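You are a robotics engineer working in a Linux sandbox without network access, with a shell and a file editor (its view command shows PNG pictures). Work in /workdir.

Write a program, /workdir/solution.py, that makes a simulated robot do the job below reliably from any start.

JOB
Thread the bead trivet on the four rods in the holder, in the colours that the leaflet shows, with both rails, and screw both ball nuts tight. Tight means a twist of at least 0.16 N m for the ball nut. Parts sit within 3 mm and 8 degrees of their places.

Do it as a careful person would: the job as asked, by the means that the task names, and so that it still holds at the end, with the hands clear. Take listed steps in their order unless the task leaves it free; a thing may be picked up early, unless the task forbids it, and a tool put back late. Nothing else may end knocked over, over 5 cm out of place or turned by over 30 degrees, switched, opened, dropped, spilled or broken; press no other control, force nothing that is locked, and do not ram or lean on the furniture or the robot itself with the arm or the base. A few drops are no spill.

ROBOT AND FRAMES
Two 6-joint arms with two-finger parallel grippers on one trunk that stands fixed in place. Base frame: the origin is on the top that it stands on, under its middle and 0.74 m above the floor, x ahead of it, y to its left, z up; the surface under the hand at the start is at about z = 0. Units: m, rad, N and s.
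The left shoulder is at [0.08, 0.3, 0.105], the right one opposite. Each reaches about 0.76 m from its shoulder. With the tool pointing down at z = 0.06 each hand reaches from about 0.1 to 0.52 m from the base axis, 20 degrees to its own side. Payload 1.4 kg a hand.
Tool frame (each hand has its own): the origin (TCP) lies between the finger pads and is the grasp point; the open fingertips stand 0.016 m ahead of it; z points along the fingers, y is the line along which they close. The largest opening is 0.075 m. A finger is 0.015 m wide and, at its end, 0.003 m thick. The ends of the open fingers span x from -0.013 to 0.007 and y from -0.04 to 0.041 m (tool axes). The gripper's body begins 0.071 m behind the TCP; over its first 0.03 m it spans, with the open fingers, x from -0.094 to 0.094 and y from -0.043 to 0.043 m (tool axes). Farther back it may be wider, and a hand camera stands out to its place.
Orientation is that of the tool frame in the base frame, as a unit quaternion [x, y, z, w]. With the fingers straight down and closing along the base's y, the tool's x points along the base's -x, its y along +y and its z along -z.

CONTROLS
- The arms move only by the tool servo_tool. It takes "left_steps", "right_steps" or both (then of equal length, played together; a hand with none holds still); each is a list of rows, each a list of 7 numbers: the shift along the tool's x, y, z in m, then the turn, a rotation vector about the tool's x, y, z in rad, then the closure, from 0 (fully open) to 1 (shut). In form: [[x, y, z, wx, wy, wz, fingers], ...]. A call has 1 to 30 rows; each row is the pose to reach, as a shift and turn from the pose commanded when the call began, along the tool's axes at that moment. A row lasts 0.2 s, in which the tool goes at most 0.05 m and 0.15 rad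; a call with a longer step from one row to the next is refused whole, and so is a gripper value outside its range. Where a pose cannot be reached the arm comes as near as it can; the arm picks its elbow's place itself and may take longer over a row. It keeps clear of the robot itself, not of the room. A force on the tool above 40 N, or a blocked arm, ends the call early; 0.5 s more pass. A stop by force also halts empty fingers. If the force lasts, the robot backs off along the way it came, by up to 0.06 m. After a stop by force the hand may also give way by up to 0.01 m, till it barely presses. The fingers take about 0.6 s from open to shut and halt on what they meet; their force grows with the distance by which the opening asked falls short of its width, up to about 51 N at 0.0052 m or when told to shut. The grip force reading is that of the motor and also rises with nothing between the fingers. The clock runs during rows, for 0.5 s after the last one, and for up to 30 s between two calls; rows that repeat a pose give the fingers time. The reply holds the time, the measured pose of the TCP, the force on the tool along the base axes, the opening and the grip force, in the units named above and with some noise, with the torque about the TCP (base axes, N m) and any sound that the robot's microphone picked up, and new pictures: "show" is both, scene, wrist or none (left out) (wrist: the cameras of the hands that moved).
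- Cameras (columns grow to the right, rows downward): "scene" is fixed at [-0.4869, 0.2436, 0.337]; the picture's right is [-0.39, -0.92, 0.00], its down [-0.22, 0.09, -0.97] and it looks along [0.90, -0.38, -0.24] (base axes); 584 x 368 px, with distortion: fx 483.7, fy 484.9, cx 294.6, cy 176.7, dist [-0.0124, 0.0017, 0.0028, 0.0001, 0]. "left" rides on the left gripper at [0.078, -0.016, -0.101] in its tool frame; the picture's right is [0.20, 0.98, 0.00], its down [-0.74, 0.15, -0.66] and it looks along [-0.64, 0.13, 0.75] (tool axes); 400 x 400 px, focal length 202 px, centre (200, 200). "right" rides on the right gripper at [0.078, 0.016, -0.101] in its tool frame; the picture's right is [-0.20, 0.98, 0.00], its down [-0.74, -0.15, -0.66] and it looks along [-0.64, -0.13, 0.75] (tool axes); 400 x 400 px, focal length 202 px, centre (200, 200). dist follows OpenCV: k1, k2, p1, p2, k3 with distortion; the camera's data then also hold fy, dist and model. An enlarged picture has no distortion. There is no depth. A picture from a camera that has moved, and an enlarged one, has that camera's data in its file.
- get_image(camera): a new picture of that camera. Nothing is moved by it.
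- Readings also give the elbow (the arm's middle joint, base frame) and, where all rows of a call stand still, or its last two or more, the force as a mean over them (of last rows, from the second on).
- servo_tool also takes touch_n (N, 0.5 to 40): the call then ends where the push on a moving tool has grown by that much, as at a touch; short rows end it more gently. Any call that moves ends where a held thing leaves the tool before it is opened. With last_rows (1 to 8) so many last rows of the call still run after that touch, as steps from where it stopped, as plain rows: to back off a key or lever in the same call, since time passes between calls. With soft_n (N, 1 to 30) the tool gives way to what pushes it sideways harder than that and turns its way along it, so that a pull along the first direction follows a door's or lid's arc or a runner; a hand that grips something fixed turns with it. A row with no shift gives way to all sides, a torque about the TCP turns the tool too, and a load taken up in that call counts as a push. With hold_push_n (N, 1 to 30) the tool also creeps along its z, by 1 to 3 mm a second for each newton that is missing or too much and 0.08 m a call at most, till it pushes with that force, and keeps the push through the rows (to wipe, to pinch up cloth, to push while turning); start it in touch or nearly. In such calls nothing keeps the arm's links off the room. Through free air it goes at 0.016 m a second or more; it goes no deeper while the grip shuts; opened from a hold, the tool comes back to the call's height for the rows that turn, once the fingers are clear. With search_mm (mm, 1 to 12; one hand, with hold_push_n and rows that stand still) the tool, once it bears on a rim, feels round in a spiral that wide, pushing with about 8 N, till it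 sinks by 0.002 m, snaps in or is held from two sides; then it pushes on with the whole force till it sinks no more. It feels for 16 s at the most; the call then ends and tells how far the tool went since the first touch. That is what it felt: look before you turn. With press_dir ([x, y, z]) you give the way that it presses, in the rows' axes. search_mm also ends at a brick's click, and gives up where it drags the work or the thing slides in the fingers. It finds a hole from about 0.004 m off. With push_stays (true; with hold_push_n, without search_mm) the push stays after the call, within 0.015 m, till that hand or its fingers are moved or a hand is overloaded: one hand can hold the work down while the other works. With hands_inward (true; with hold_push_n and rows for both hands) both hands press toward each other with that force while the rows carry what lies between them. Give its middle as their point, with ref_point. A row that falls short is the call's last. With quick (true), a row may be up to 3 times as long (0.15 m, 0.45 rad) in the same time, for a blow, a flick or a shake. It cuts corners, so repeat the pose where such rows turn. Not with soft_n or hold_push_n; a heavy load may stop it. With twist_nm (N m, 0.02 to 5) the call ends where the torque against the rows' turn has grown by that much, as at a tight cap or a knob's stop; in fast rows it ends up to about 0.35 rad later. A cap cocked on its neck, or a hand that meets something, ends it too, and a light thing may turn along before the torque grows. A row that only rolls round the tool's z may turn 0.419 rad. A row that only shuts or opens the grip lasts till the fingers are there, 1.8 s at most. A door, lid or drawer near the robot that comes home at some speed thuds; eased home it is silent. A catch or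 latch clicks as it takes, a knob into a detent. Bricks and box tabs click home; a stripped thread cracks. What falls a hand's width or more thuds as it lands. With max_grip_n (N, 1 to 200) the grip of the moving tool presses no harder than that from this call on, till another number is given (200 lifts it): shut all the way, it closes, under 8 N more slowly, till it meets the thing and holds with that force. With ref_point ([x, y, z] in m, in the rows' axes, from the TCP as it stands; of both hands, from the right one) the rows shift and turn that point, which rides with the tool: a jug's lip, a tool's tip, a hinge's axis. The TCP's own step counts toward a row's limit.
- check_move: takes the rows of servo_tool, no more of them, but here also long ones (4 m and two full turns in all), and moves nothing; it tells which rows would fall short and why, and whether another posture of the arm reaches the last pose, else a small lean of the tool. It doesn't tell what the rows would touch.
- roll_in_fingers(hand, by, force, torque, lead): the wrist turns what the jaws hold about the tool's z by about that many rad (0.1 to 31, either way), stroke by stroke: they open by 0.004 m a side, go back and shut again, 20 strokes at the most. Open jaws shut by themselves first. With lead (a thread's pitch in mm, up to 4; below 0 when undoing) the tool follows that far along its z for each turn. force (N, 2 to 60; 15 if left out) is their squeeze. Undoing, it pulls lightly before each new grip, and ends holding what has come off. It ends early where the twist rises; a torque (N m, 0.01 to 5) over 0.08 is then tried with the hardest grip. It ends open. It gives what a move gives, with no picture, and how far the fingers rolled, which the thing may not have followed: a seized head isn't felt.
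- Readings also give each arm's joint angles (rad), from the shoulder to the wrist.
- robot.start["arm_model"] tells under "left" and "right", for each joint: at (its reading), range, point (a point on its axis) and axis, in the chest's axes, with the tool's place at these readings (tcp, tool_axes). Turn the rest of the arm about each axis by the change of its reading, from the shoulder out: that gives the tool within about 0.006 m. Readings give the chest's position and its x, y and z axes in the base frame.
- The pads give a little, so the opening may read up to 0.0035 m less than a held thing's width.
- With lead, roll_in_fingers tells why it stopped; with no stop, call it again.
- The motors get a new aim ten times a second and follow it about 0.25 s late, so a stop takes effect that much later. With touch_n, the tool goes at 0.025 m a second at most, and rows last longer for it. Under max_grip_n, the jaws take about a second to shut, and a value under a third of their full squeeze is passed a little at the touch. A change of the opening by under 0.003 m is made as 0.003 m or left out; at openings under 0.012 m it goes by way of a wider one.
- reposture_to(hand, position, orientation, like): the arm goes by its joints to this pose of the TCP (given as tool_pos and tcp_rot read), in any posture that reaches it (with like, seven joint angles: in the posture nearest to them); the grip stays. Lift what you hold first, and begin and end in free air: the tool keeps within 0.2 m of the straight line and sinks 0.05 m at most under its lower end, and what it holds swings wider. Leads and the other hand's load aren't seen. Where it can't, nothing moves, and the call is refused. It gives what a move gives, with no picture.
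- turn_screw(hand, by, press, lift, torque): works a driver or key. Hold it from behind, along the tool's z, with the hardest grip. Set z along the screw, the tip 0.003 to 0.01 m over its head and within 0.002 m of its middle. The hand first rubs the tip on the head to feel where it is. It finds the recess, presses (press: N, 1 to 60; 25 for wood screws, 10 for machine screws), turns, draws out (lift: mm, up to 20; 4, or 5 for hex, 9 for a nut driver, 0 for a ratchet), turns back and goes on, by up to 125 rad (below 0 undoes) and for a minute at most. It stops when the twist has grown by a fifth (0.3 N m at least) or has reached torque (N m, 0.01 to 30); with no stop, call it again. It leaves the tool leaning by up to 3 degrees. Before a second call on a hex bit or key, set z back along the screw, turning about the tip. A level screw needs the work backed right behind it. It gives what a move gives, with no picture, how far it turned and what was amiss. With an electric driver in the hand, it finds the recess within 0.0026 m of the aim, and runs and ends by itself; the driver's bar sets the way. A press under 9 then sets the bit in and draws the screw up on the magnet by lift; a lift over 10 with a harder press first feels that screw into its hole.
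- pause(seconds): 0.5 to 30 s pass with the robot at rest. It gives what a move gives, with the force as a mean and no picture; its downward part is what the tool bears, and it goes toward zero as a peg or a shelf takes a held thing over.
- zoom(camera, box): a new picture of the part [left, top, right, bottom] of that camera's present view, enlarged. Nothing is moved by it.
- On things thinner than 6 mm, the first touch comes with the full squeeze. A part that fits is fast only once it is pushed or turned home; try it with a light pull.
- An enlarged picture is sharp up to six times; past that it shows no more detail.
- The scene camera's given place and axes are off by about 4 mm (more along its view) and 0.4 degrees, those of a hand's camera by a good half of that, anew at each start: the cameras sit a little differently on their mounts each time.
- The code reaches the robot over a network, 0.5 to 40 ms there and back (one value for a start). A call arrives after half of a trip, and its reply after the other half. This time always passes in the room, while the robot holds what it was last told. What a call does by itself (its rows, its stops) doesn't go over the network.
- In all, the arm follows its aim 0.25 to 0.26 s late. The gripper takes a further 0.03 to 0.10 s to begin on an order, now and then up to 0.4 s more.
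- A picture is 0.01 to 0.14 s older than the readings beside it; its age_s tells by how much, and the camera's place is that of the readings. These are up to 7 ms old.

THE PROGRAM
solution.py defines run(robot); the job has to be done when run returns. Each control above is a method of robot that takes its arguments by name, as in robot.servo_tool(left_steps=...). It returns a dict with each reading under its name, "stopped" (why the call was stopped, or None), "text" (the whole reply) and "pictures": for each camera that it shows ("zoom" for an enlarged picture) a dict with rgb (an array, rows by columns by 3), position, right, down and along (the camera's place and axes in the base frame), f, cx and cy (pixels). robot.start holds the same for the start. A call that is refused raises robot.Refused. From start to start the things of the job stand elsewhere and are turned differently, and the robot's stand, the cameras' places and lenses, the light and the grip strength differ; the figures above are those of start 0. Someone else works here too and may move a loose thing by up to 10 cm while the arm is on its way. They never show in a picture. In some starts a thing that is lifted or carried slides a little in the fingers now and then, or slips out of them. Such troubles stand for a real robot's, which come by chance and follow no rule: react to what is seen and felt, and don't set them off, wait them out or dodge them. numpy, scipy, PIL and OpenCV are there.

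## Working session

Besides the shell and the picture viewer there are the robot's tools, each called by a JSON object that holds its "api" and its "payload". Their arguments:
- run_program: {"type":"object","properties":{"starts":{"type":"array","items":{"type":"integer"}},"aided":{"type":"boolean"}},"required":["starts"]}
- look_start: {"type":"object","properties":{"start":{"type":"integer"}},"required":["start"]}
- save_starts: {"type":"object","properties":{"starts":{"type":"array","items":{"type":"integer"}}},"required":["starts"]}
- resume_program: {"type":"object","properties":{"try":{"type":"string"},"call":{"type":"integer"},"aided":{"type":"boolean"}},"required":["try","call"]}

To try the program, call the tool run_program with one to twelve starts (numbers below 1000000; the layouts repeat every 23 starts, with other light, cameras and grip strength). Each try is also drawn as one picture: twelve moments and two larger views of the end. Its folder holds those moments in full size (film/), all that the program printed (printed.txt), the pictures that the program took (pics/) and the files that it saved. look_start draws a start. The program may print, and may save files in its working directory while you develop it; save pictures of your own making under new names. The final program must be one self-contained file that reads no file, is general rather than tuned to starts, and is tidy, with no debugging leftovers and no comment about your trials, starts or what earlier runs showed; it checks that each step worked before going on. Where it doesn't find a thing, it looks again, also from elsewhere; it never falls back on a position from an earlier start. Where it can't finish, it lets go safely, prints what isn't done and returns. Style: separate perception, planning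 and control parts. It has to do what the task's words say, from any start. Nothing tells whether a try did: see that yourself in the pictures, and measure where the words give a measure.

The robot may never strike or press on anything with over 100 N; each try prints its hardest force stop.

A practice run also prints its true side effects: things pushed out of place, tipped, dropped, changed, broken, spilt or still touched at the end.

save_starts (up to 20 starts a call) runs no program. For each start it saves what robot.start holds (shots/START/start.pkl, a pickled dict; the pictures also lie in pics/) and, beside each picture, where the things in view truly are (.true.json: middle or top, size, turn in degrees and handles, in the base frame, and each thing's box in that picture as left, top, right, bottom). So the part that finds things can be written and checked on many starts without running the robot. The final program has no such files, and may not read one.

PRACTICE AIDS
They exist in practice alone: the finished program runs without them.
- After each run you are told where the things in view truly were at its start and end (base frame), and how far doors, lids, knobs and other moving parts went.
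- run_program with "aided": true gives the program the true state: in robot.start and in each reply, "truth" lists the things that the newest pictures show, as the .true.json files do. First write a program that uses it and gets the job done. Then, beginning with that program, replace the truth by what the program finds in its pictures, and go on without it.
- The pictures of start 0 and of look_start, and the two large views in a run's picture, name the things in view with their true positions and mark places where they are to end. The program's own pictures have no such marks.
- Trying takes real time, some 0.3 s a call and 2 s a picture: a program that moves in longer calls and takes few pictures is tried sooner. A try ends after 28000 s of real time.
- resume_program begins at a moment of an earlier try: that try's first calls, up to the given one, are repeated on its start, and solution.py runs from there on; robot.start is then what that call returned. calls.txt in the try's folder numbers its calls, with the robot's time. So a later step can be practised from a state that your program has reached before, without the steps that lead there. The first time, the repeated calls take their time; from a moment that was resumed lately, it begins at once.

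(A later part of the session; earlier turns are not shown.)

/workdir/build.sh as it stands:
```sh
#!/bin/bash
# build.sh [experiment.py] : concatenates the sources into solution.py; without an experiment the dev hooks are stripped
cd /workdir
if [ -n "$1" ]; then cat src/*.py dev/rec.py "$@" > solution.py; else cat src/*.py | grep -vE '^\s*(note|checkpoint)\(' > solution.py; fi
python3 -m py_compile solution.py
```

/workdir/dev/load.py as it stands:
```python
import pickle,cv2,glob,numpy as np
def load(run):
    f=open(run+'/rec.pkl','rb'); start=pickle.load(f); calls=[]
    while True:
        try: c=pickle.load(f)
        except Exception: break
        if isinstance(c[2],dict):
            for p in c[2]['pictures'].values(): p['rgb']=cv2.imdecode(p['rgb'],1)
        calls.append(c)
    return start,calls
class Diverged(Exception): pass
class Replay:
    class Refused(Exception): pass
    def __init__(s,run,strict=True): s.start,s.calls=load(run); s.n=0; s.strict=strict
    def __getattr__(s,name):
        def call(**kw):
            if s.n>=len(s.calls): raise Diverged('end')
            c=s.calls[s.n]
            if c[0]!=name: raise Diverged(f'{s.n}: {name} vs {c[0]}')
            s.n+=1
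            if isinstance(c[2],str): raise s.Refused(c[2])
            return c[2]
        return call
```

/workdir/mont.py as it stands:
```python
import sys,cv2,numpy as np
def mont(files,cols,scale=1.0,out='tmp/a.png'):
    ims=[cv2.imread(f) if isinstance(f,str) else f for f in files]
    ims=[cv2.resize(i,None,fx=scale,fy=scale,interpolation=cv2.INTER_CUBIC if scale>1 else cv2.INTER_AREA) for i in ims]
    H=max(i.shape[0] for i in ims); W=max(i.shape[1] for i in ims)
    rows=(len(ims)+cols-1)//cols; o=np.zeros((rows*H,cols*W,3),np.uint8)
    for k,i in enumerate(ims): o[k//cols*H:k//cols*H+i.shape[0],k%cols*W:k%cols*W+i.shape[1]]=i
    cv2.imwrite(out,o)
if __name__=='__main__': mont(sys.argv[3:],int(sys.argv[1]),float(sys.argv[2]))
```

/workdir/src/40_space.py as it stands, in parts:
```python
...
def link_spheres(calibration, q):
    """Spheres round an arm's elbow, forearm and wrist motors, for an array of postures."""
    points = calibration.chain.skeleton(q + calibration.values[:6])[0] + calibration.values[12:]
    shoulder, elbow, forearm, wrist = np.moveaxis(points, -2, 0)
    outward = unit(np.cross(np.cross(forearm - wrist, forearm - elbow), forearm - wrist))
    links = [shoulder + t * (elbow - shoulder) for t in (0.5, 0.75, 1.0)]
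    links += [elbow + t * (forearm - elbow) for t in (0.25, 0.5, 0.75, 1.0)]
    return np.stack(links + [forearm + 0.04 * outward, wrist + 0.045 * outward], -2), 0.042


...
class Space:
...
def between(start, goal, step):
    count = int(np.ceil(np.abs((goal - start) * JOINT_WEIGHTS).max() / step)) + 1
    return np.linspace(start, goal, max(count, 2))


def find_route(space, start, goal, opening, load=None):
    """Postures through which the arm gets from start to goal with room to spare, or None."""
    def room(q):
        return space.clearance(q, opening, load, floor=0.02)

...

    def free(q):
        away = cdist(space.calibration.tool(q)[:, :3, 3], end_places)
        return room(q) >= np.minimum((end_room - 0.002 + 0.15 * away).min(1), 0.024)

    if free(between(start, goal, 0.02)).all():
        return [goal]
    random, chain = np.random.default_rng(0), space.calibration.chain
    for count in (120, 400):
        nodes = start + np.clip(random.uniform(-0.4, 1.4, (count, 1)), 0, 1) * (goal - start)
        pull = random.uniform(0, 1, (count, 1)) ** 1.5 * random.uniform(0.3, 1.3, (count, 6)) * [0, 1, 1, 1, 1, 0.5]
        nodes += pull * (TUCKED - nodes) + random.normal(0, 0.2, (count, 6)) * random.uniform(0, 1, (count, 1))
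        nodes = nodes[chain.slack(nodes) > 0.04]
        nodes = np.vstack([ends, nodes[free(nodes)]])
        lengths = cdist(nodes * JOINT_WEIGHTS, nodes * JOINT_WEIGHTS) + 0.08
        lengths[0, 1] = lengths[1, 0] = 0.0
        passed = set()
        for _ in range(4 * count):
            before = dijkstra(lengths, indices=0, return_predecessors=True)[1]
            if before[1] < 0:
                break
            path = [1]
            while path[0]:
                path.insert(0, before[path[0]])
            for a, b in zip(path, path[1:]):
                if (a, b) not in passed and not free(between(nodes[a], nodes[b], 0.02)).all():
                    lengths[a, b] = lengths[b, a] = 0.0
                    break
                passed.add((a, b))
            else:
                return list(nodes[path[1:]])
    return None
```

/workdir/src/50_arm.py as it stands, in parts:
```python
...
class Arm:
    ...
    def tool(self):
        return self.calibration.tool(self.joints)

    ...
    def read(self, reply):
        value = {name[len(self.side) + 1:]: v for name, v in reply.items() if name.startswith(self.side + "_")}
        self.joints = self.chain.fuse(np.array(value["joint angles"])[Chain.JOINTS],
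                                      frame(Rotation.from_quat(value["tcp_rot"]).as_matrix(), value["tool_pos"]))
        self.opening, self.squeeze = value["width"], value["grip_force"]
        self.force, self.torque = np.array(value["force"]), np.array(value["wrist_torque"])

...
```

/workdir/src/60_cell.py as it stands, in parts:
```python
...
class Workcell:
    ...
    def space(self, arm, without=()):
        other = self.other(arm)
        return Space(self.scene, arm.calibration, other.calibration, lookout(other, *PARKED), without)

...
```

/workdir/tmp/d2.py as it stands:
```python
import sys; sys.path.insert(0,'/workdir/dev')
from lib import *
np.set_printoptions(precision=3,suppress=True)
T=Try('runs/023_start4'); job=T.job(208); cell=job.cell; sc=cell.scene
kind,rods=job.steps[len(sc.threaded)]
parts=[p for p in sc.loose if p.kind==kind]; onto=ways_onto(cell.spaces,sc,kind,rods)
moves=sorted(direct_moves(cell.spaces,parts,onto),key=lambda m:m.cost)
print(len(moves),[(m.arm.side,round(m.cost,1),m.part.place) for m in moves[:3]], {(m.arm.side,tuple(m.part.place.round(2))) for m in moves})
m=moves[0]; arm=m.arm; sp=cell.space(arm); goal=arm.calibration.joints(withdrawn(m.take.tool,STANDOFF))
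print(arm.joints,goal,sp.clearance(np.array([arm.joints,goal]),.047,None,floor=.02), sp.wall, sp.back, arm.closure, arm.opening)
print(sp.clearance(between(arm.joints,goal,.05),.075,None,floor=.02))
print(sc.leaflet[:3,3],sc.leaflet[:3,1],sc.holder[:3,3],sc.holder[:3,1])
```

```bash
cd /workdir && cat src/62_skills.py; cat dev/rec.py dev/lib.py exp/*.py | head -220
```

```text
# ---------------------------------------------------------------- taking and setting down

GRIP_FORCE = 25


def sight_part(cell, arm, part):
    """Makes sure from above that a part lies where and as it was thought to."""
    expected = part.pose
    cell.locate(arm, part)
    gap = gap_between(expected, part.pose)
    if np.linalg.norm(gap[:3]) > 0.018 or np.linalg.norm(gap[3:]) > 0.15:
        raise Setback(f"the {part.kind} part has moved")
    view = cell.measure(arm, part, 0.005)
    if part.kind in COLOURS or part.kind in cell.scene.dropped - {"rail"}:
        axis = hole_axis(view, part.kind, part.pose)
        note("  stands %.0f" % np.degrees(angle_between(axis, part.pose[:3, 2])))
        if angle_between(axis, part.pose[:3, 2]) > (0.7 if part.upright else 0.3):
            part.pose = tipped(part.kind, part.pose, UP if axis[2] > 0.8 else axis)
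            raise Setback(f"the {part.kind} part lies another way up")


def pick(cell, move):
    arm, part, grip = move.arm, move.part, move.take.grip
    to_tool, pinch = inverse(part.pose) @ move.take.tool, carry(grip.approach, middle_of(part.kind))
    arm.open_to(grip.opening(part.kind), at_once=False)
    cell.travel(arm, arm.posture_for(withdrawn(move.take.tool, STANDOFF)))
    sight_part(cell, arm, part)
    arm.glide(withdrawn(part.pose @ to_tool, 0.018))
    cell.measure(arm, part, 0.002)
    goal = part.pose @ to_tool
    arm.aim(goal, pinch, 0.02, lambda miss: np.linalg.norm(miss[:3]) < 0.0012, tries=3)
    note("  at", arm.miss(goal, pinch) * 1e3)
    arm.sink(pinch, carry(goal, pinch)[2], 0.001)
    note("  down", gap_between(arm.tool, goal, pinch) * 1e3, arm.force)
    hold = grip.hold if part.kind == "rail" else inverse(arm.tool) @ part.pose
    hold = shifted(hold, carry(hold, middle_of(part.kind)) * [0, -1, 0])
    arm.load = Load(part.kind, hold, chances=3 * move.direct)
    cell.scene.loose.remove(part)
    arm.shut(GRIP_FORCE)
    if not arm.holds:
        raise Setback(f"the {arm.side} hand has missed its part")
    arm.glide(withdrawn(goal, STANDOFF))
    cell.measure_load(arm)
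    note("  held", gap_between(grip.hold, arm.load.pose, middle_of(part.kind))[:3] * 1e3, arm.opening)


def set_down(cell, arm, put):
    kind, middle = arm.load.kind, middle_of(arm.load.kind)
    cell.travel(arm, arm.posture_for(withdrawn(put.tool, STANDOFF)))
    with suppress(Setback):
        cell.measure_load(arm)
    if not arm.holds:
        raise Setback(f"the {arm.side} hand has lost its part")
    goal = shifted(put.tool, carry(put.part, middle) - carry(put.tool, arm.load.middle))
    if kind == "rail":
        goal = put.part @ inverse(arm.load.pose)
    arm.glide(shifted(goal, 0.008 * UP))
    arm.sink(arm.load.middle, carry(put.part, middle)[2] - 0.003, 0.001)
    note("  set", gap_between(arm.tool, goal, arm.load.middle) * 1e3, arm.force)
    cell.scene.loose.append(Part(kind, put.part))
    arm.load = None
    arm.open_to(put.grip.opening(kind))
    arm.glide(withdrawn(arm.tool, STANDOFF))


def back_off(cell, arm):
    """Lets go of what is not the arm's load, and leaves any narrow place the way it was entered."""
    if arm.load:
        arm.shut(GRIP_FORCE)
    if not arm.holds and arm.closure == 1.0:
        arm.open_to(TURNING_OPENING)
    spheres = moved(arm.load.pose, part_spheres(arm.load.kind)) if arm.holds else None
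    if cell.space(arm).clearance(arm.joints, arm.opening, spheres)[0] < 0.012:
        if arm.holds:
            arm.dip(np.zeros(3), arm.tool[2, 3] + 0.025)
        else:
            arm.glide(withdrawn(arm.tool, 0.03))


# ---------------------------------------------------------------- threading

def line_up(cell, arm, rods, entry):
    """Hovers with the held part so that a swing of the shoulder will set it on its rods."""
    load, scene = arm.load, cell.scene
    reach = ROD_TIPS[-1, 0] if load.kind == "rail" else 0.0
    gap = 0.007 + 0.4 * (ROD_TIPS[:, 2].max() - mouth_of(rods)[2])
    allowed = 0.0013 if load.kind in COLOURS else 0.0008

    def goal():
        return scene.holder @ entry @ inverse(load.pose)

    def size(miss):
        return max(np.linalg.norm(miss[:3]) + reach * abs(miss[5]), 0.03 * np.linalg.norm(miss[3:5]))

    def sight(doubt):
        cell.sight_holder(arm, doubt)
        if load.chances < 0:
            raise Setback(f"the {load.kind} part has rolled in the fingers")

    aside = np.array([0.022, -0.032, 0.0] if load.kind == "rail" else [0.0]) * np.sign(arm.calibration.mount[1, 3])
    above = shifted(goal(), (HOVER + 0.008) * UP) @ frame(None, np.outer(aside, [0, 1, 0]))
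    above = arm.posture_for(above)
    cell.travel(arm, above)
    arm.come_to(arm.posture_for(shifted(arm.calibration.tool(above), -0.008 * UP)), 0.7)
    sight(0.005)
    for _ in range(4):
        arm.aim(goal(), load.place, gap, lambda miss: size(miss) < 0.6 * allowed)
        note("  aimed", arm.miss(goal(), load.place) * 1e3)
        sight(0.001)
        note("  miss", arm.miss(goal(), load.place) * 1e3)
        if size(arm.miss(goal(), load.place)) < allowed:
            return
    if size(arm.miss(goal(), load.place)) > 2 * allowed:
        raise Setback(f"the {load.kind} part does not come to rest over its rod")


def slip_on(cell, arm, rods):
    """Lowers the held part onto its rods; a nut is pressed onto the thread and started on it."""
    load, scene = arm.load, cell.scene
    tips = carry(scene.holder, mouth_of(rods))[2]
    with suppress(Setback):
        if load.kind == "nut":
            arm.dip(load.place, tips - 0.011)
        else:
            arm.sink(load.place, tips - sinking(load.kind), 0.003)
        cell.sight_holder(arm, 0.002, hanging=False)
    offset = carry(inverse(scene.holder) @ arm.tool, load.place) - mouth_of(rods)
    note("  sunk", offset * 1e3, arm.force)
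    if np.hypot(*offset[:2]) > 0.005 or -offset[2] < {"nut": 0.0015, "rail": 0.005}.get(load.kind, 0.004):
        raise Setback(f"the {load.kind} part has not gone onto its rod")
    if load.kind == "nut":
        axis = frame(scene.holder[:3, :3], carry(arm.tool, load.place))
        with suppress(Setback):
            arm.sweep(spun(shifted(arm.tool, -0.004 * UP), axis, -np.linspace(0, FIRST_TURN, 13)[1:]))


def thread(cell, arm, rods, entry):
    """Puts the held part on its rods, and looks whether it is there when it has left the fingers."""
    kind, scene = arm.load.kind, cell.scene
    try:
        line_up(cell, arm, rods, entry)
        slip_on(cell, arm, rods)
    except Setback:
        arm.shut(GRIP_FORCE)
        if arm.holds:
            raise
    there, arm.load = arm.holds, None
    scene.threaded.append((kind, rods))
    with suppress(Setback):
        arm.open_to(release_opening(kind))
        arm.glide(withdrawn(arm.tool, 0.03))
        seen = shows_threaded(cell.sight_holder(arm, 0.002), scene)
        there = there if seen is None else seen
    if not there:
        scene.threaded.pop()
        scene.dropped.add(kind)
        raise Missing(f"the {kind} part is not on its rod")


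# ---------------------------------------------------------------- screwing a nut down

# A stroke is given by its grip (N), the torque that ends it (N m) and its turn in a row (rad).
RUNNING = (28, 0.11, 0.125)
TIGHTENING = [(45, 0.25, 0.04)] * 2 + [(60, 0.23, 0.04)] * 2 + [(60, 0.2, 0.04)] * 4
NUT_TRAVEL = 0.0065


def turn_nut(stroke, nut, grip, twist, step, press=0.0005):
    """One stroke, and the way back with open fingers; returns whether the torque ended it."""
    arm = stroke.arm
    arm.shut(grip)
    if abs(arm.opening - width_of("nut") + 0.001) > 0.005:
        raise Setback("the fingers have missed the nut")
    start, bound = stroke.reached(nut.pose, arm.tool), False
    try:
        arm.sweep(stroke.arc(shifted(nut.pose, -press * UP), start, stroke.last, step), twist_nm=twist)
    except Twisted:
        bound = True
    end = stroke.reached(nut.pose, arm.tool)
    note("  stroke %.0f" % np.degrees(start - end), bound, "w %.1f g %.0f" % (arm.opening * 1e3, arm.squeeze), (inverse(nut.pose) @ arm.tool @ stroke.hold)[:3, 3] * 1e3, arm.force)
    nut.pose = shifted(nut.pose, -(start - end) / (2 * np.pi) * THREAD_LEAD * UP)
    arm.open_to(TURNING_OPENING)
    arm.sweep(stroke.arc(nut.pose, end, stroke.first, 0.125))
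    return bound


def close_in(cell, stroke, seat):
    """Brings the open fingers round the nut, at the start of the stroke; returns the nut."""
    arm, scene = stroke.arm, cell.scene
    cell.recall_holder(arm)
    arm.open_to(TURNING_OPENING, at_once=False)
    above = withdrawn(stroke.tool(scene.holder @ seat, stroke.middle), np.array([STANDOFF, 0.035, 0.025]))
    cell.travel(arm, arm.posture_for(above))
    with suppress(Setback):
        cell.sight_holder(arm, 0.005)
    nut = Part("nut", scene.holder @ shifted(seat, NUT_TRAVEL / 2 * UP))
    cell.measure(arm, nut, 0.003)
    arm.glide(withdrawn(stroke.tool(nut.pose, stroke.middle), 0.015))
    cell.measure(arm, nut, 0.002)
    arm.glide(stroke.tool(nut.pose, stroke.middle), pace=0.005)
    arm.sweep(stroke.arc(nut.pose, stroke.middle, stroke.first, 0.125))
    return nut


def screw_down(cell):
    """Runs the last threaded nut down its rod, then turns it firmly until it twice stands a tight twist."""
    scene, seat = cell.scene, cell.scene.stack()[-1].pose
    stroke = cell.choose(nut_strokes(cell.spaces, scene.holder @ seat), "turn the nut")
    note("== screw", stroke.arm.side, np.degrees([stroke.first, stroke.last]))
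    nut = close_in(cell, stroke, seat)
    most = (NUT_TRAVEL / THREAD_LEAD + 1) * 2 * np.pi / (stroke.first - stroke.last)
    for count in range(int(most) + 1):
        if count % 3 == 0:
            with suppress(Setback):
                cell.measure(stroke.arm, nut, 0.002)
        if turn_nut(stroke, nut, *RUNNING, press=0.003 if count < 3 else 0.0005):
            break
    stops = 0
    for firmly in TIGHTENING:
        with suppress(Setback):
            cell.measure(stroke.arm, nut, 0.002)
        stops = stops + 1 if turn_nut(stroke, nut, *firmly) else 0
        if stops == 2:
            break
    stroke.arm.sweep(stroke.arc(nut.pose, stroke.first, stroke.middle, 0.125))
    stroke.arm.glide(withdrawn(stroke.arm.tool, 0.03))
    cell.sight_holder(stroke.arm, 0.003)
    cell.measure(stroke.arm, nut, 0.002)
    gap = carry(inverse(scene.holder @ seat), nut.place)[2]
    note("  nut gap %.1f strokes %d stops %d" % (gap * 1e3, count, stops))
    if stops < 2 or (gap > 0.002 and count < 0.6 * most):
        raise Setback("the nut is not down and tight")


# ---------------------------------------------------------------- dev only
import pickle as _pickle, time as _time, traceback as _tb, os as _os
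np.set_printoptions(precision=1, suppress=True, linewidth=170)
_LOG = open('log.txt', 'w'); _REC = [None]
def note(*words):
    words = [np.round(w * 1e3) if isinstance(w, np.ndarray) and w.shape == (3,) and 0 < np.abs(w).max() < 0.8 and words[0] in ('==', 'new') else w for w in words]
    print(_REC[0].n if _REC[0] else '', *words, file=_LOG, flush=True)
    if words[0] == '!!':
        print(_REC[0].n if _REC[0] else '', *words)
        if not isinstance(words[1], Setback): _tb.print_exc(file=_LOG)
class Recorder:
    def __init__(self, robot, n=0):
        self._r = robot; self.start = robot.start; self.Refused = robot.Refused; self.n = n; _REC[0] = self
        self._f = open('rec.pkl', 'wb'); _pickle.dump(dict(robot.start, first_call=n), self._f); self._f.flush()
    def __getattr__(self, name):
        def call(**kw):
            try:
                r = getattr(self._r, name)(**kw)
            except self.Refused as e:
                self.n += 1; _pickle.dump((name, kw, str(e)), self._f); self._f.flush(); raise
            self.n += 1; self.last = r
            if 'heard' in r['text']: note('heard', r['text'].split('heard')[1][:30].strip())
            s = dict(r); s['pictures'] = {k: dict(p, rgb=cv2.imencode('.png', p['rgb'])[1]) for k, p in r.get('pictures', {}).items()}
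            _pickle.dump((name, kw, s), self._f); self._f.flush()
            return r
        return call
def _plain(x):
    if isinstance(x, Arm): return ('Arm', {k: _plain(v) for k, v in x.__dict__.items() if k not in ('robot', 'chain')})
    if type(x).__name__ in ('Part', 'Load', 'Scene', 'Calibration', 'Chain', 'Job', 'Workcell'): return (type(x).__name__, {k: _plain(v) for k, v in x.__dict__.items()})
    return [_plain(v) for v in x] if isinstance(x, list) else x
def _build(x):
    if isinstance(x, tuple) and len(x) == 2 and isinstance(x[1], dict):
        o = object.__new__(globals()[x[0]]); o.__dict__.update({k: _build(v) for k, v in x[1].items()})
        if x[0] == 'Arm': o.chain = o.calibration.chain
        return o
    return [_build(v) for v in x] if isinstance(x, list) else x
def checkpoint(job):
    _pickle.dump(_plain(job), open('ck_%d.pkl' % _REC[0].n, 'wb')); note('checkpoint')
def restore(robot, path):
    job = _build(_pickle.load(open(path, 'rb'))); robot = Recorder(robot, int(path.split('ck_')[1][:-4]))
    for arm in job.cell.arms: arm.robot = robot
    return robot, job
import glob,sys,json,time,pickle
import os
if os.path.exists("/workdir/tmp/a.png"): os.remove("/workdir/tmp/a.png")
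sys.path.insert(0,'/workdir/dev')
from load import *
from mont import mont
for _f in sorted(glob.glob('/workdir/src/*.py')): exec(compile(open(_f).read(),_f,'exec'))
def note(*w): pass
def checkpoint(j): pass
np.set_printoptions(precision=4,suppress=True,linewidth=170)
SURVEYS=sorted(glob.glob('/workdir/runs/009_*')+glob.glob('/workdir/runs/010_*'),key=lambda s:int(s.split('start')[1]))
def truth(start,name='trivet bead'):
    B=set()
    for f in glob.glob(f'/workdir/shots/{start%23}/pics/*.true.json'):
        for t in json.load(open(f))['things']:
            if name in t['name']: B.add(tuple(t['centre'])+(t['yaw'],))
    return np.array(sorted(B)).reshape(-1,4)
def cals(s):
    out={}
    for side in ['left','right']:
        T=frame(Rotation.from_quat(s[side+'_tcp_rot']).as_matrix(),s[side+'_tool_pos'])
        out[side]=Calibration(Chain(s['arm_model'][side],np.array(s['chest position'])),inverse(T)@camera_pose(s['pictures'][side]))
    return out
def survey(run):
    s,calls=load(run); C=cals(s); V={'left':[],'right':[]}
    for n,kw,r in calls:
        if n in('get_image','zoom'):
            V[kw['camera']].append(View(list(r['pictures'].values())[0],C[kw['camera']],0.075))
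    return C,V
def bgr(v,k=1): return cv2.resize((v.rgb[:,:,::-1]*255).astype(np.uint8),None,fx=k,fy=k,interpolation=cv2.INTER_CUBIC)
def drawball(im,b,k=1,col=(0,0,255),txt=None):
    uv=b.view.pixels(cone(b.ray,[b.angle],32)[0])[:,0]*k-.5
    cv2.polylines(im,[(uv*16).astype(np.int32)],True,col,1,cv2.LINE_AA,4)
    if txt: cv2.putText(im,txt,tuple(uv.max(0).astype(int)),0,0.35,(255,0,0),1)
def calibrated(run):
    C,V=survey(run); cal=pickle.load(open(run+'/cal.pkl','rb'))
    for side,c in C.items():
        c.values=cal[side]
        for v in V[side]: v.pose=c.camera(v.joints)
    return C,V
def drawedges(im,v,pose,edges,k=1,col=(0,0,255)):
    e=edges(carry(inverse(pose),v.pose[:3,3]))
    for u in v.project(carry(pose,e[:,:3]))*k-.5:
        if abs(u).max()<5000: cv2.circle(im,tuple((u*16).round().astype(int)),12,col,-1,cv2.LINE_AA,4)
def build_scene(run):
    import os
    C,V=calibrated(run); views=V['left']+V['right']
    if os.path.exists(run+'/scene.pkl'):
        H,L,P=pickle.load(open(run+'/scene.pkl','rb')); return C,V,Scene(H,L,[Part(*p) for p in P])
    L=find_standing(LEAFLET_PATTERN,views)[0][1]; H=find_standing(HOLDER_PATTERN,views)[0][1]
    for v in views: v.hide(carry(L,leaflet_corners()))
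    P=[('rail',T) for s,T in find_standing(RAIL_PATTERN,views)[:2]]
    G=group([b for v in views for b in find_balls(v) if abs(b.excess)<.15],.03)
    for k in COLOURS+('nut',):
        for g in sorted([g for g in G if g[0].kind==k],key=lambda g:-sum(b.support/b.distance**2 for b in g))[:2 if k=='nut' else 4]:
            P.append((k,frame(None,g[0].place-middle_of(k))))
    pickle.dump((H,L,P),open(run+'/scene.pkl','wb')); return C,V,Scene(H,L,[Part(*p) for p in P])
def tilt_of(g): return int(round(np.degrees(np.arctan2(inverse(g.hold)[0,2],-inverse(g.hold)[2,2]))))
class Run:
    """Views of a recorded run, with the survey's calibration."""
    def __init__(s,run):
        import os
        s.start,s.calls=load(run); s.C=cals(s.start); s.V={}; w={'left':.075,'right':.075}; s.w={}
        for i,(n,kw,r) in enumerate(s.calls):
            if not isinstance(r,dict): continue
            for k in w: w[k]=r.get(k+'_width',w[k])
            if n in('get_image','zoom') and kw['camera']!='scene': s.w[i]=w[kw['camera']]
        if os.path.exists(run+'/cal.pkl'):
            for k,v in pickle.load(open(run+'/cal.pkl','rb')).items(): s.C[k].values=v
        else:
            calibrate(list(s.C.values()),[b for i in sorted(s.w)[:20] for b in find_balls(s.view(i))]); pickle.dump({k:c.values for k,c in s.C.items()},open(run+'/cal.pkl','wb'))
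    def view(s,i):
        n,kw,r=s.calls[i]; return View(list(r['pictures'].values())[0],s.C[kw['camera']],s.w[i])
    def holder(s,run):
        if not os.path.exists(run+'/holder.pkl'):
            pickle.dump(find_standing(HOLDER_PATTERN,[s.view(i) for i in sorted(s.w)[:24]])[0][1],open(run+'/holder.pkl','wb'))
        return pickle.load(open(run+'/holder.pkl','rb'))

def _build(x):
    if isinstance(x, tuple) and len(x) == 2 and isinstance(x[1], dict):
        o = object.__new__(globals()[x[0]]); o.__dict__.update({k: _build(v) for k, v in x[1].items()})
        if x[0] == 'Arm': o.chain = o.calibration.chain
        return o
    return [_build(v) for v in x] if isinstance(x, list) else x
class Try:
    """A recorded try with the job's own calibration; calls are numbered as in log.txt."""
    def __init__(s,run,ck=None):
        s.run=run; s.start,calls=load(run); n0=s.start.get('first_call',0); s.calls={n0+1+i:c for i,c in enumerate(calls)}
        s.cks=sorted(int(f.split('ck_')[1][:-4]) for f in glob.glob(run+'/ck_*.pkl')); s.ck=ck
        s.w={}; w={'left':s.start.get('left_width',.075),'right':s.start.get('right_width',.075)}
        for i,(n,kw,r) in s.calls.items():
            if not isinstance(r,dict): continue
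            for k in w: w[k]=r.get(k+'_width',w[k])
            if n in('get_image','zoom') and kw['camera']!='scene': s.w[i]=w[kw['camera']]
    def job(s,i=10**9):
        c=[k for k in s.cks if k<=i]
        return _build(pickle.load(open(s.run+'/ck_%d.pkl'%c[-1] if c else s.ck or s.run+'/ck_%d.pkl'%s.cks[0],'rb')))
    def view(s,i,job=None):
        n,kw,r=s.calls[i]; job=job or s.job(i)
        return View(list(r['pictures'].values())[0],getattr(job,'cell',job).arms[kw['camera']=='right'].calibration,s.w[i])
    def joints(s,i,side):
        j=s.job(i); a=getattr(j,'cell',j).arms[side=='right']; a.read(s.calls[i][2]); return a.joints
def commands(T,side,first=None):
    """call -> (commanded joints per row, joints reached)"""
    job=T.job(min(T.calls)); arm=getattr(job,'cell',job).arms[side=='right']; out={}; P=arm.chain.forward(arm.command)
    for i,(n,kw,r) in T.calls.items():
        if not isinstance(r,dict): continue
        if n=='reposture_to' and kw['hand']==side: P=frame(Rotation.from_quat(kw['orientation']).as_matrix(),kw['position'])
        if n=='servo_tool' and side+'_steps' in kw:
            rows=np.array(kw[side+'_steps']); Ps=P@frame(rot(rows[:,3:6]),rows[:,:3]); P=Ps[-1]; arm.read(r); out[i]=(arm.chain.solve(Ps),arm.joints)
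    return out

ROWS='pink purple purple pink cream pink pink cream teal cream cream teal purple teal teal purple'.split()
def fake_cell(run):
    C,V,scene=build_scene(run); cell=object.__new__(Workcell); cell.arms=[]
    for side in ('left','right'):
        a=object.__new__(Arm); a.side=side; a.calibration=C[side]; a.chain=C[side].chain; a.load=None; cell.arms.append(a)
    scene.bare=bare_table(V['left']+V['right']); cell.scene=scene; cell.sighted={}; cell.unrest=0; cell.random=np.random.default_rng(0)
    return cell
import numpy as np, cv2, pickle
from scipy.spatial.transform import Rotation as Rot
np.set_printoptions(precision=4,suppress=True,linewidth=160)
def rodr(a,t):
    K=np.array([[0,-a[2],a[1]],[a[2],0,-a[0]],[-a[1],a[0],0]])
    return np.eye(3)+np.sin(t)*K+(1-np.cos(t))*K@K
J=[0,1,3,4,5,6]
class Arm:
    def __init__(s,m,chest=(0,0,0.105)):
        s.at=np.array(m['at'])[J]; s.rng=np.array(m['range'])[J]
        s.pt=np.array(m['point'])[J]+chest; a=np.array(m['axis'])[J]; s.ax=a/np.linalg.norm(a,axis=1)[:,None]
        s.tcp=np.array(m['tcp'])+chest; s.R=Rot.from_matrix(np.array(m['tool_axes']).T).as_matrix()
    def fk(s,q,full=False):
        R=np.eye(3); t=np.zeros(3); P=[];A=[]
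        for i in range(6):
            P.append(R@s.pt[i]+t); A.append(R@s.ax[i])
            Ri=rodr(s.ax[i],q[i]-s.at[i]); t=R@(s.pt[i]-Ri@s.pt[i])+t; R=R@Ri
        p=R@s.tcp+t; Rt=R@s.R
        if full: return p,Rt,np.array(P),np.array(A)
        return p,Rt
    def ik(s,p,R,q0=None,it=60):
        q=s.at.copy() if q0 is None else np.array(q0,float)
        for k in range(it):
            pp,RR,P,A=s.fk(q,True)
            e=np.r_[p-pp,0.2*Rot.from_matrix(R@RR.T).as_rotvec()]
            if np.linalg.norm(e)<1e-5: break
            Jm=np.vstack([np.cross(A,pp-P).T,0.2*A.T])
            dq=np.linalg.solve(Jm.T@Jm+1e-5*np.eye(6),Jm.T@e)
            q=q+dq*min(1,0.4/np.abs(dq).max())
        return q,np.linalg.norm(e),np.min(np.minimum(q-s.rng[:,0],s.rng[:,1]-q))
def ori(yaw,tilt,side=0):
    return rodr([0,0,1],np.radians(yaw))@rodr([0,1,0],-np.radians(tilt))@rodr([1,0,0],np.radians(side))@np.diag([-1,1,-1.])
LOG=[]
def dump(): pickle.dump(LOG,open('log.pkl','wb'))
class Hand:
    def __init__(s,robot,side):
        s.r=robot; s.side=side; s.arm=Arm(robot.start['arm_model'][side]); s.upd(robot.start); s.sync(); s.g=0. if s.w>0.07 else 1.
    def sync(s): s.pc=s.p.copy(); s.Rc=s.R.copy()
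    def upd(s,r):
        k=s.side+'_'
        s.p=np.array(r[k+'tool_pos']); s.R=Rot.from_quat(r[k+'tcp_rot']).as_matrix(); s.q=np.array(r[k+'joint angles'])[J]
        s.f=np.array(r[k+'force']); s.tq=np.array(r[k+'wrist_torque']); s.w=r[k+'width']; s.gf=r[k+'grip_force']; s.last=r
    def rows(s,poses,**kw):
        for i in range(0,len(poses),30):
            ps=poses[i:i+30]
            rows=[[float(x) for x in np.r_[s.Rc.T@(p-s.pc),Rot.from_matrix(s.Rc.T@R).as_rotvec(),g]] for p,R,g in ps]
            r=s.r.servo_tool(**{s.side+'_steps':rows},**kw)
            s.pc,s.Rc,s.g=ps[-1]; s.upd(r)
            LOG.append(('move',s.side,s.pc,s.Rc,s.g,{k:v for k,v in r.items() if k!='pictures'}))
            if r['stopped']: print('STOP',r['stopped']); s.sync(); break
        return r
    def line(s,p,R=None,g=None,v=0.04,w=0.12,hold=0,**kw):
        R=s.Rc if R is None else R; g=s.g if g is None else g; p=np.array(p,float)
        rv=Rot.from_matrix(s.Rc.T@R).as_rotvec()
        n=max(1,int(np.ceil(max(np.linalg.norm(p-s.pc)/v,np.linalg.norm(rv)/w))))
        return s.rows([(s.pc+(p-s.pc)*t,s.Rc@Rot.from_rotvec(rv*t).as_matrix(),g) for t in list(np.arange(1,n+1)/n)+[1]*hold],**kw)
    def show(s,tag=''):
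```

```bash
cd /workdir && cat exp/full.py exp/noscrew.py exp/drops.py; cat >> tmp/d2.py <<'E'
q=arm.joints
m_,r=link_spheres(sp.calibration,np.array([q,goal]))
for k in range(2):
    g=cdist(m_[k],sp.spheres[:,:3])-sp.spheres[:,3]-r
    print(g.min(1), sp.spheres[g.argmin(1)[g.min(1).argmin()]], m_[k][g.min(1).argmin()])
print(find_route(sp,arm.joints,goal,.047))
E
python3 tmp/d2.py
```

```text
_run = run
def run(robot):
    _run(Recorder(robot))


_run = run
def screw_down(cell): pass
def run(robot):
    _run(Recorder(robot))


# dev: no screwing; drops are injected to practise the recovery
_run, _line_up, _pick = run, line_up, pick
_DONE = set()
def screw_down(cell): pass
def _drop(arm):
    note('!!', Setback('injected drop at %s' % (arm.tool[:3, 3] * 1e3)))
    arm.open_to(.05); arm.shut(25); raise Setback('lost')
def line_up(cell, arm, rods, entry):
    n = len(cell.scene.threaded)
    if n in _DROPS and n not in _DONE:
        _DONE.add(n)
        if _DROPS[n]: arm.glide(shifted(arm.tool, _DROPS[n] * UP))
        _drop(arm)
    _line_up(cell, arm, rods, entry)
_DROPS = {2: 0, 5: .04, 8: 0, 12: .02, 18: 0}
def run(robot):
    _run(Recorder(robot))
82 [('left', np.float64(1.8), array([0.072, 0.09 , 0.004])), ('left', np.float64(1.9), array([0.072, 0.09 , 0.004])), ('left', np.float64(2.1), array([0.072, 0.09 , 0.004]))] {('left', (np.float64(0.07), np.float64(0.09), np.float64(0.0))), ('right', (np.float64(0.58), np.float64(-0.33), np.float64(0.0))), ('right', (np.float64(0.07), np.float64(0.09), np.float64(0.0)))}
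[-0.005 -0.423  1.881  1.421  1.558 -0.009] [ 1.216 -0.549  2.499  0.871  1.199 -0.733] [0.023 0.021] 0.523971166026757 [ 0.713  0.702 -0.005] 0.3733333333333333 0.075
[ 0.023  0.023  0.023  0.019  0.02   0.023  0.023  0.023  0.023  0.022  0.022  0.018  0.015  0.012  0.008  0.004 -0.001  0.003  0.007  0.011  0.015  0.019  0.021  0.021
  0.015  0.02 ]
[0.397 0.059 0.   ] [0.714 0.701 0.   ] [ 0.37  -0.093  0.001] [-0.713 -0.702  0.005]
[0.023 0.089 0.155 0.163 0.185 0.215 0.187 0.174 0.102] [0.057 0.305 0.109 0.055] [0.022 0.305 0.224]
[0.021 0.087 0.153 0.122 0.107 0.111 0.132 0.166 0.135] [0.057 0.305 0.109 0.055] [0.041 0.351 0.216]
None
```

```bash
cd /workdir && python3 - <<'E'
import re
p='src/40_space.py'; s=open(p).read()
s=s.replace("for t in (0.5, 0.75, 1.0)]\n    links +=","for t in (0.65, 0.82, 1.0)]\n    links +=")
s=s.replace("""    def free(q):
        away = cdist(space.calibration.tool(q)[:, :3, 3], end_places)
        return room(q) >= np.minimum((end_room - 0.002 + 0.15 * away).min(1), 0.024)

    if free(between(start, goal, 0.02)).all():
        return [goal]
    random, chain = np.random.default_rng(0), space.calibration.chain
    for count in (120, 400):
""","""    def free(q, margin):
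        away = cdist(space.calibration.tool(q)[:, :3, 3], end_places)
        return room(q) >= np.minimum((end_room - 0.002 + 0.15 * away).min(1), margin)

    if free(between(start, goal, 0.02), 0.024).all():
        return [goal]
    random, chain = np.random.default_rng(0), space.calibration.chain
    for count, margin in ((120, 0.024), (400, 0.024), (400, 0.015)):
""")
s=s.replace("nodes[free(nodes)]","nodes[free(nodes, margin)]").replace("not free(between(nodes[a], nodes[b], 0.02)).all()","not free(between(nodes[a], nodes[b], 0.02), margin).all()")
open(p,'w').write(s)
p='src/28_edges.py'; s=open(p).read()
s=re.sub(r"def leaflet_edges\(_eye\):\n.*?\n\n\n","",s,flags=re.S,count=1)
open(p,'w').write(s)
E
time python3 tmp/d2.py | tail -5; grep -n leaflet_edges -r src dev tmp/*.py | head; ./build.sh exp/noscrew.py
```

```text
  0.015  0.02 ]
[0.397 0.059 0.   ] [0.714 0.701 0.   ] [ 0.37  -0.093  0.001] [-0.713 -0.702  0.005]
[0.063 0.107 0.155 0.163 0.185 0.215 0.187 0.174 0.102] [0.057 0.305 0.109 0.055] [0.006 0.306 0.26 ]
[0.061 0.105 0.153 0.122 0.107 0.111 0.132 0.166 0.135] [0.057 0.305 0.109 0.055] [0.034 0.371 0.25 ]
[array([ 0.276, -0.527,  1.788,  1.227,  1.488, -0.199]), array([ 1.216, -0.549,  2.499,  0.871,  1.199, -0.733])]
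real	0m1.763s
user	0m1.833s
sys	0m0.123s
```

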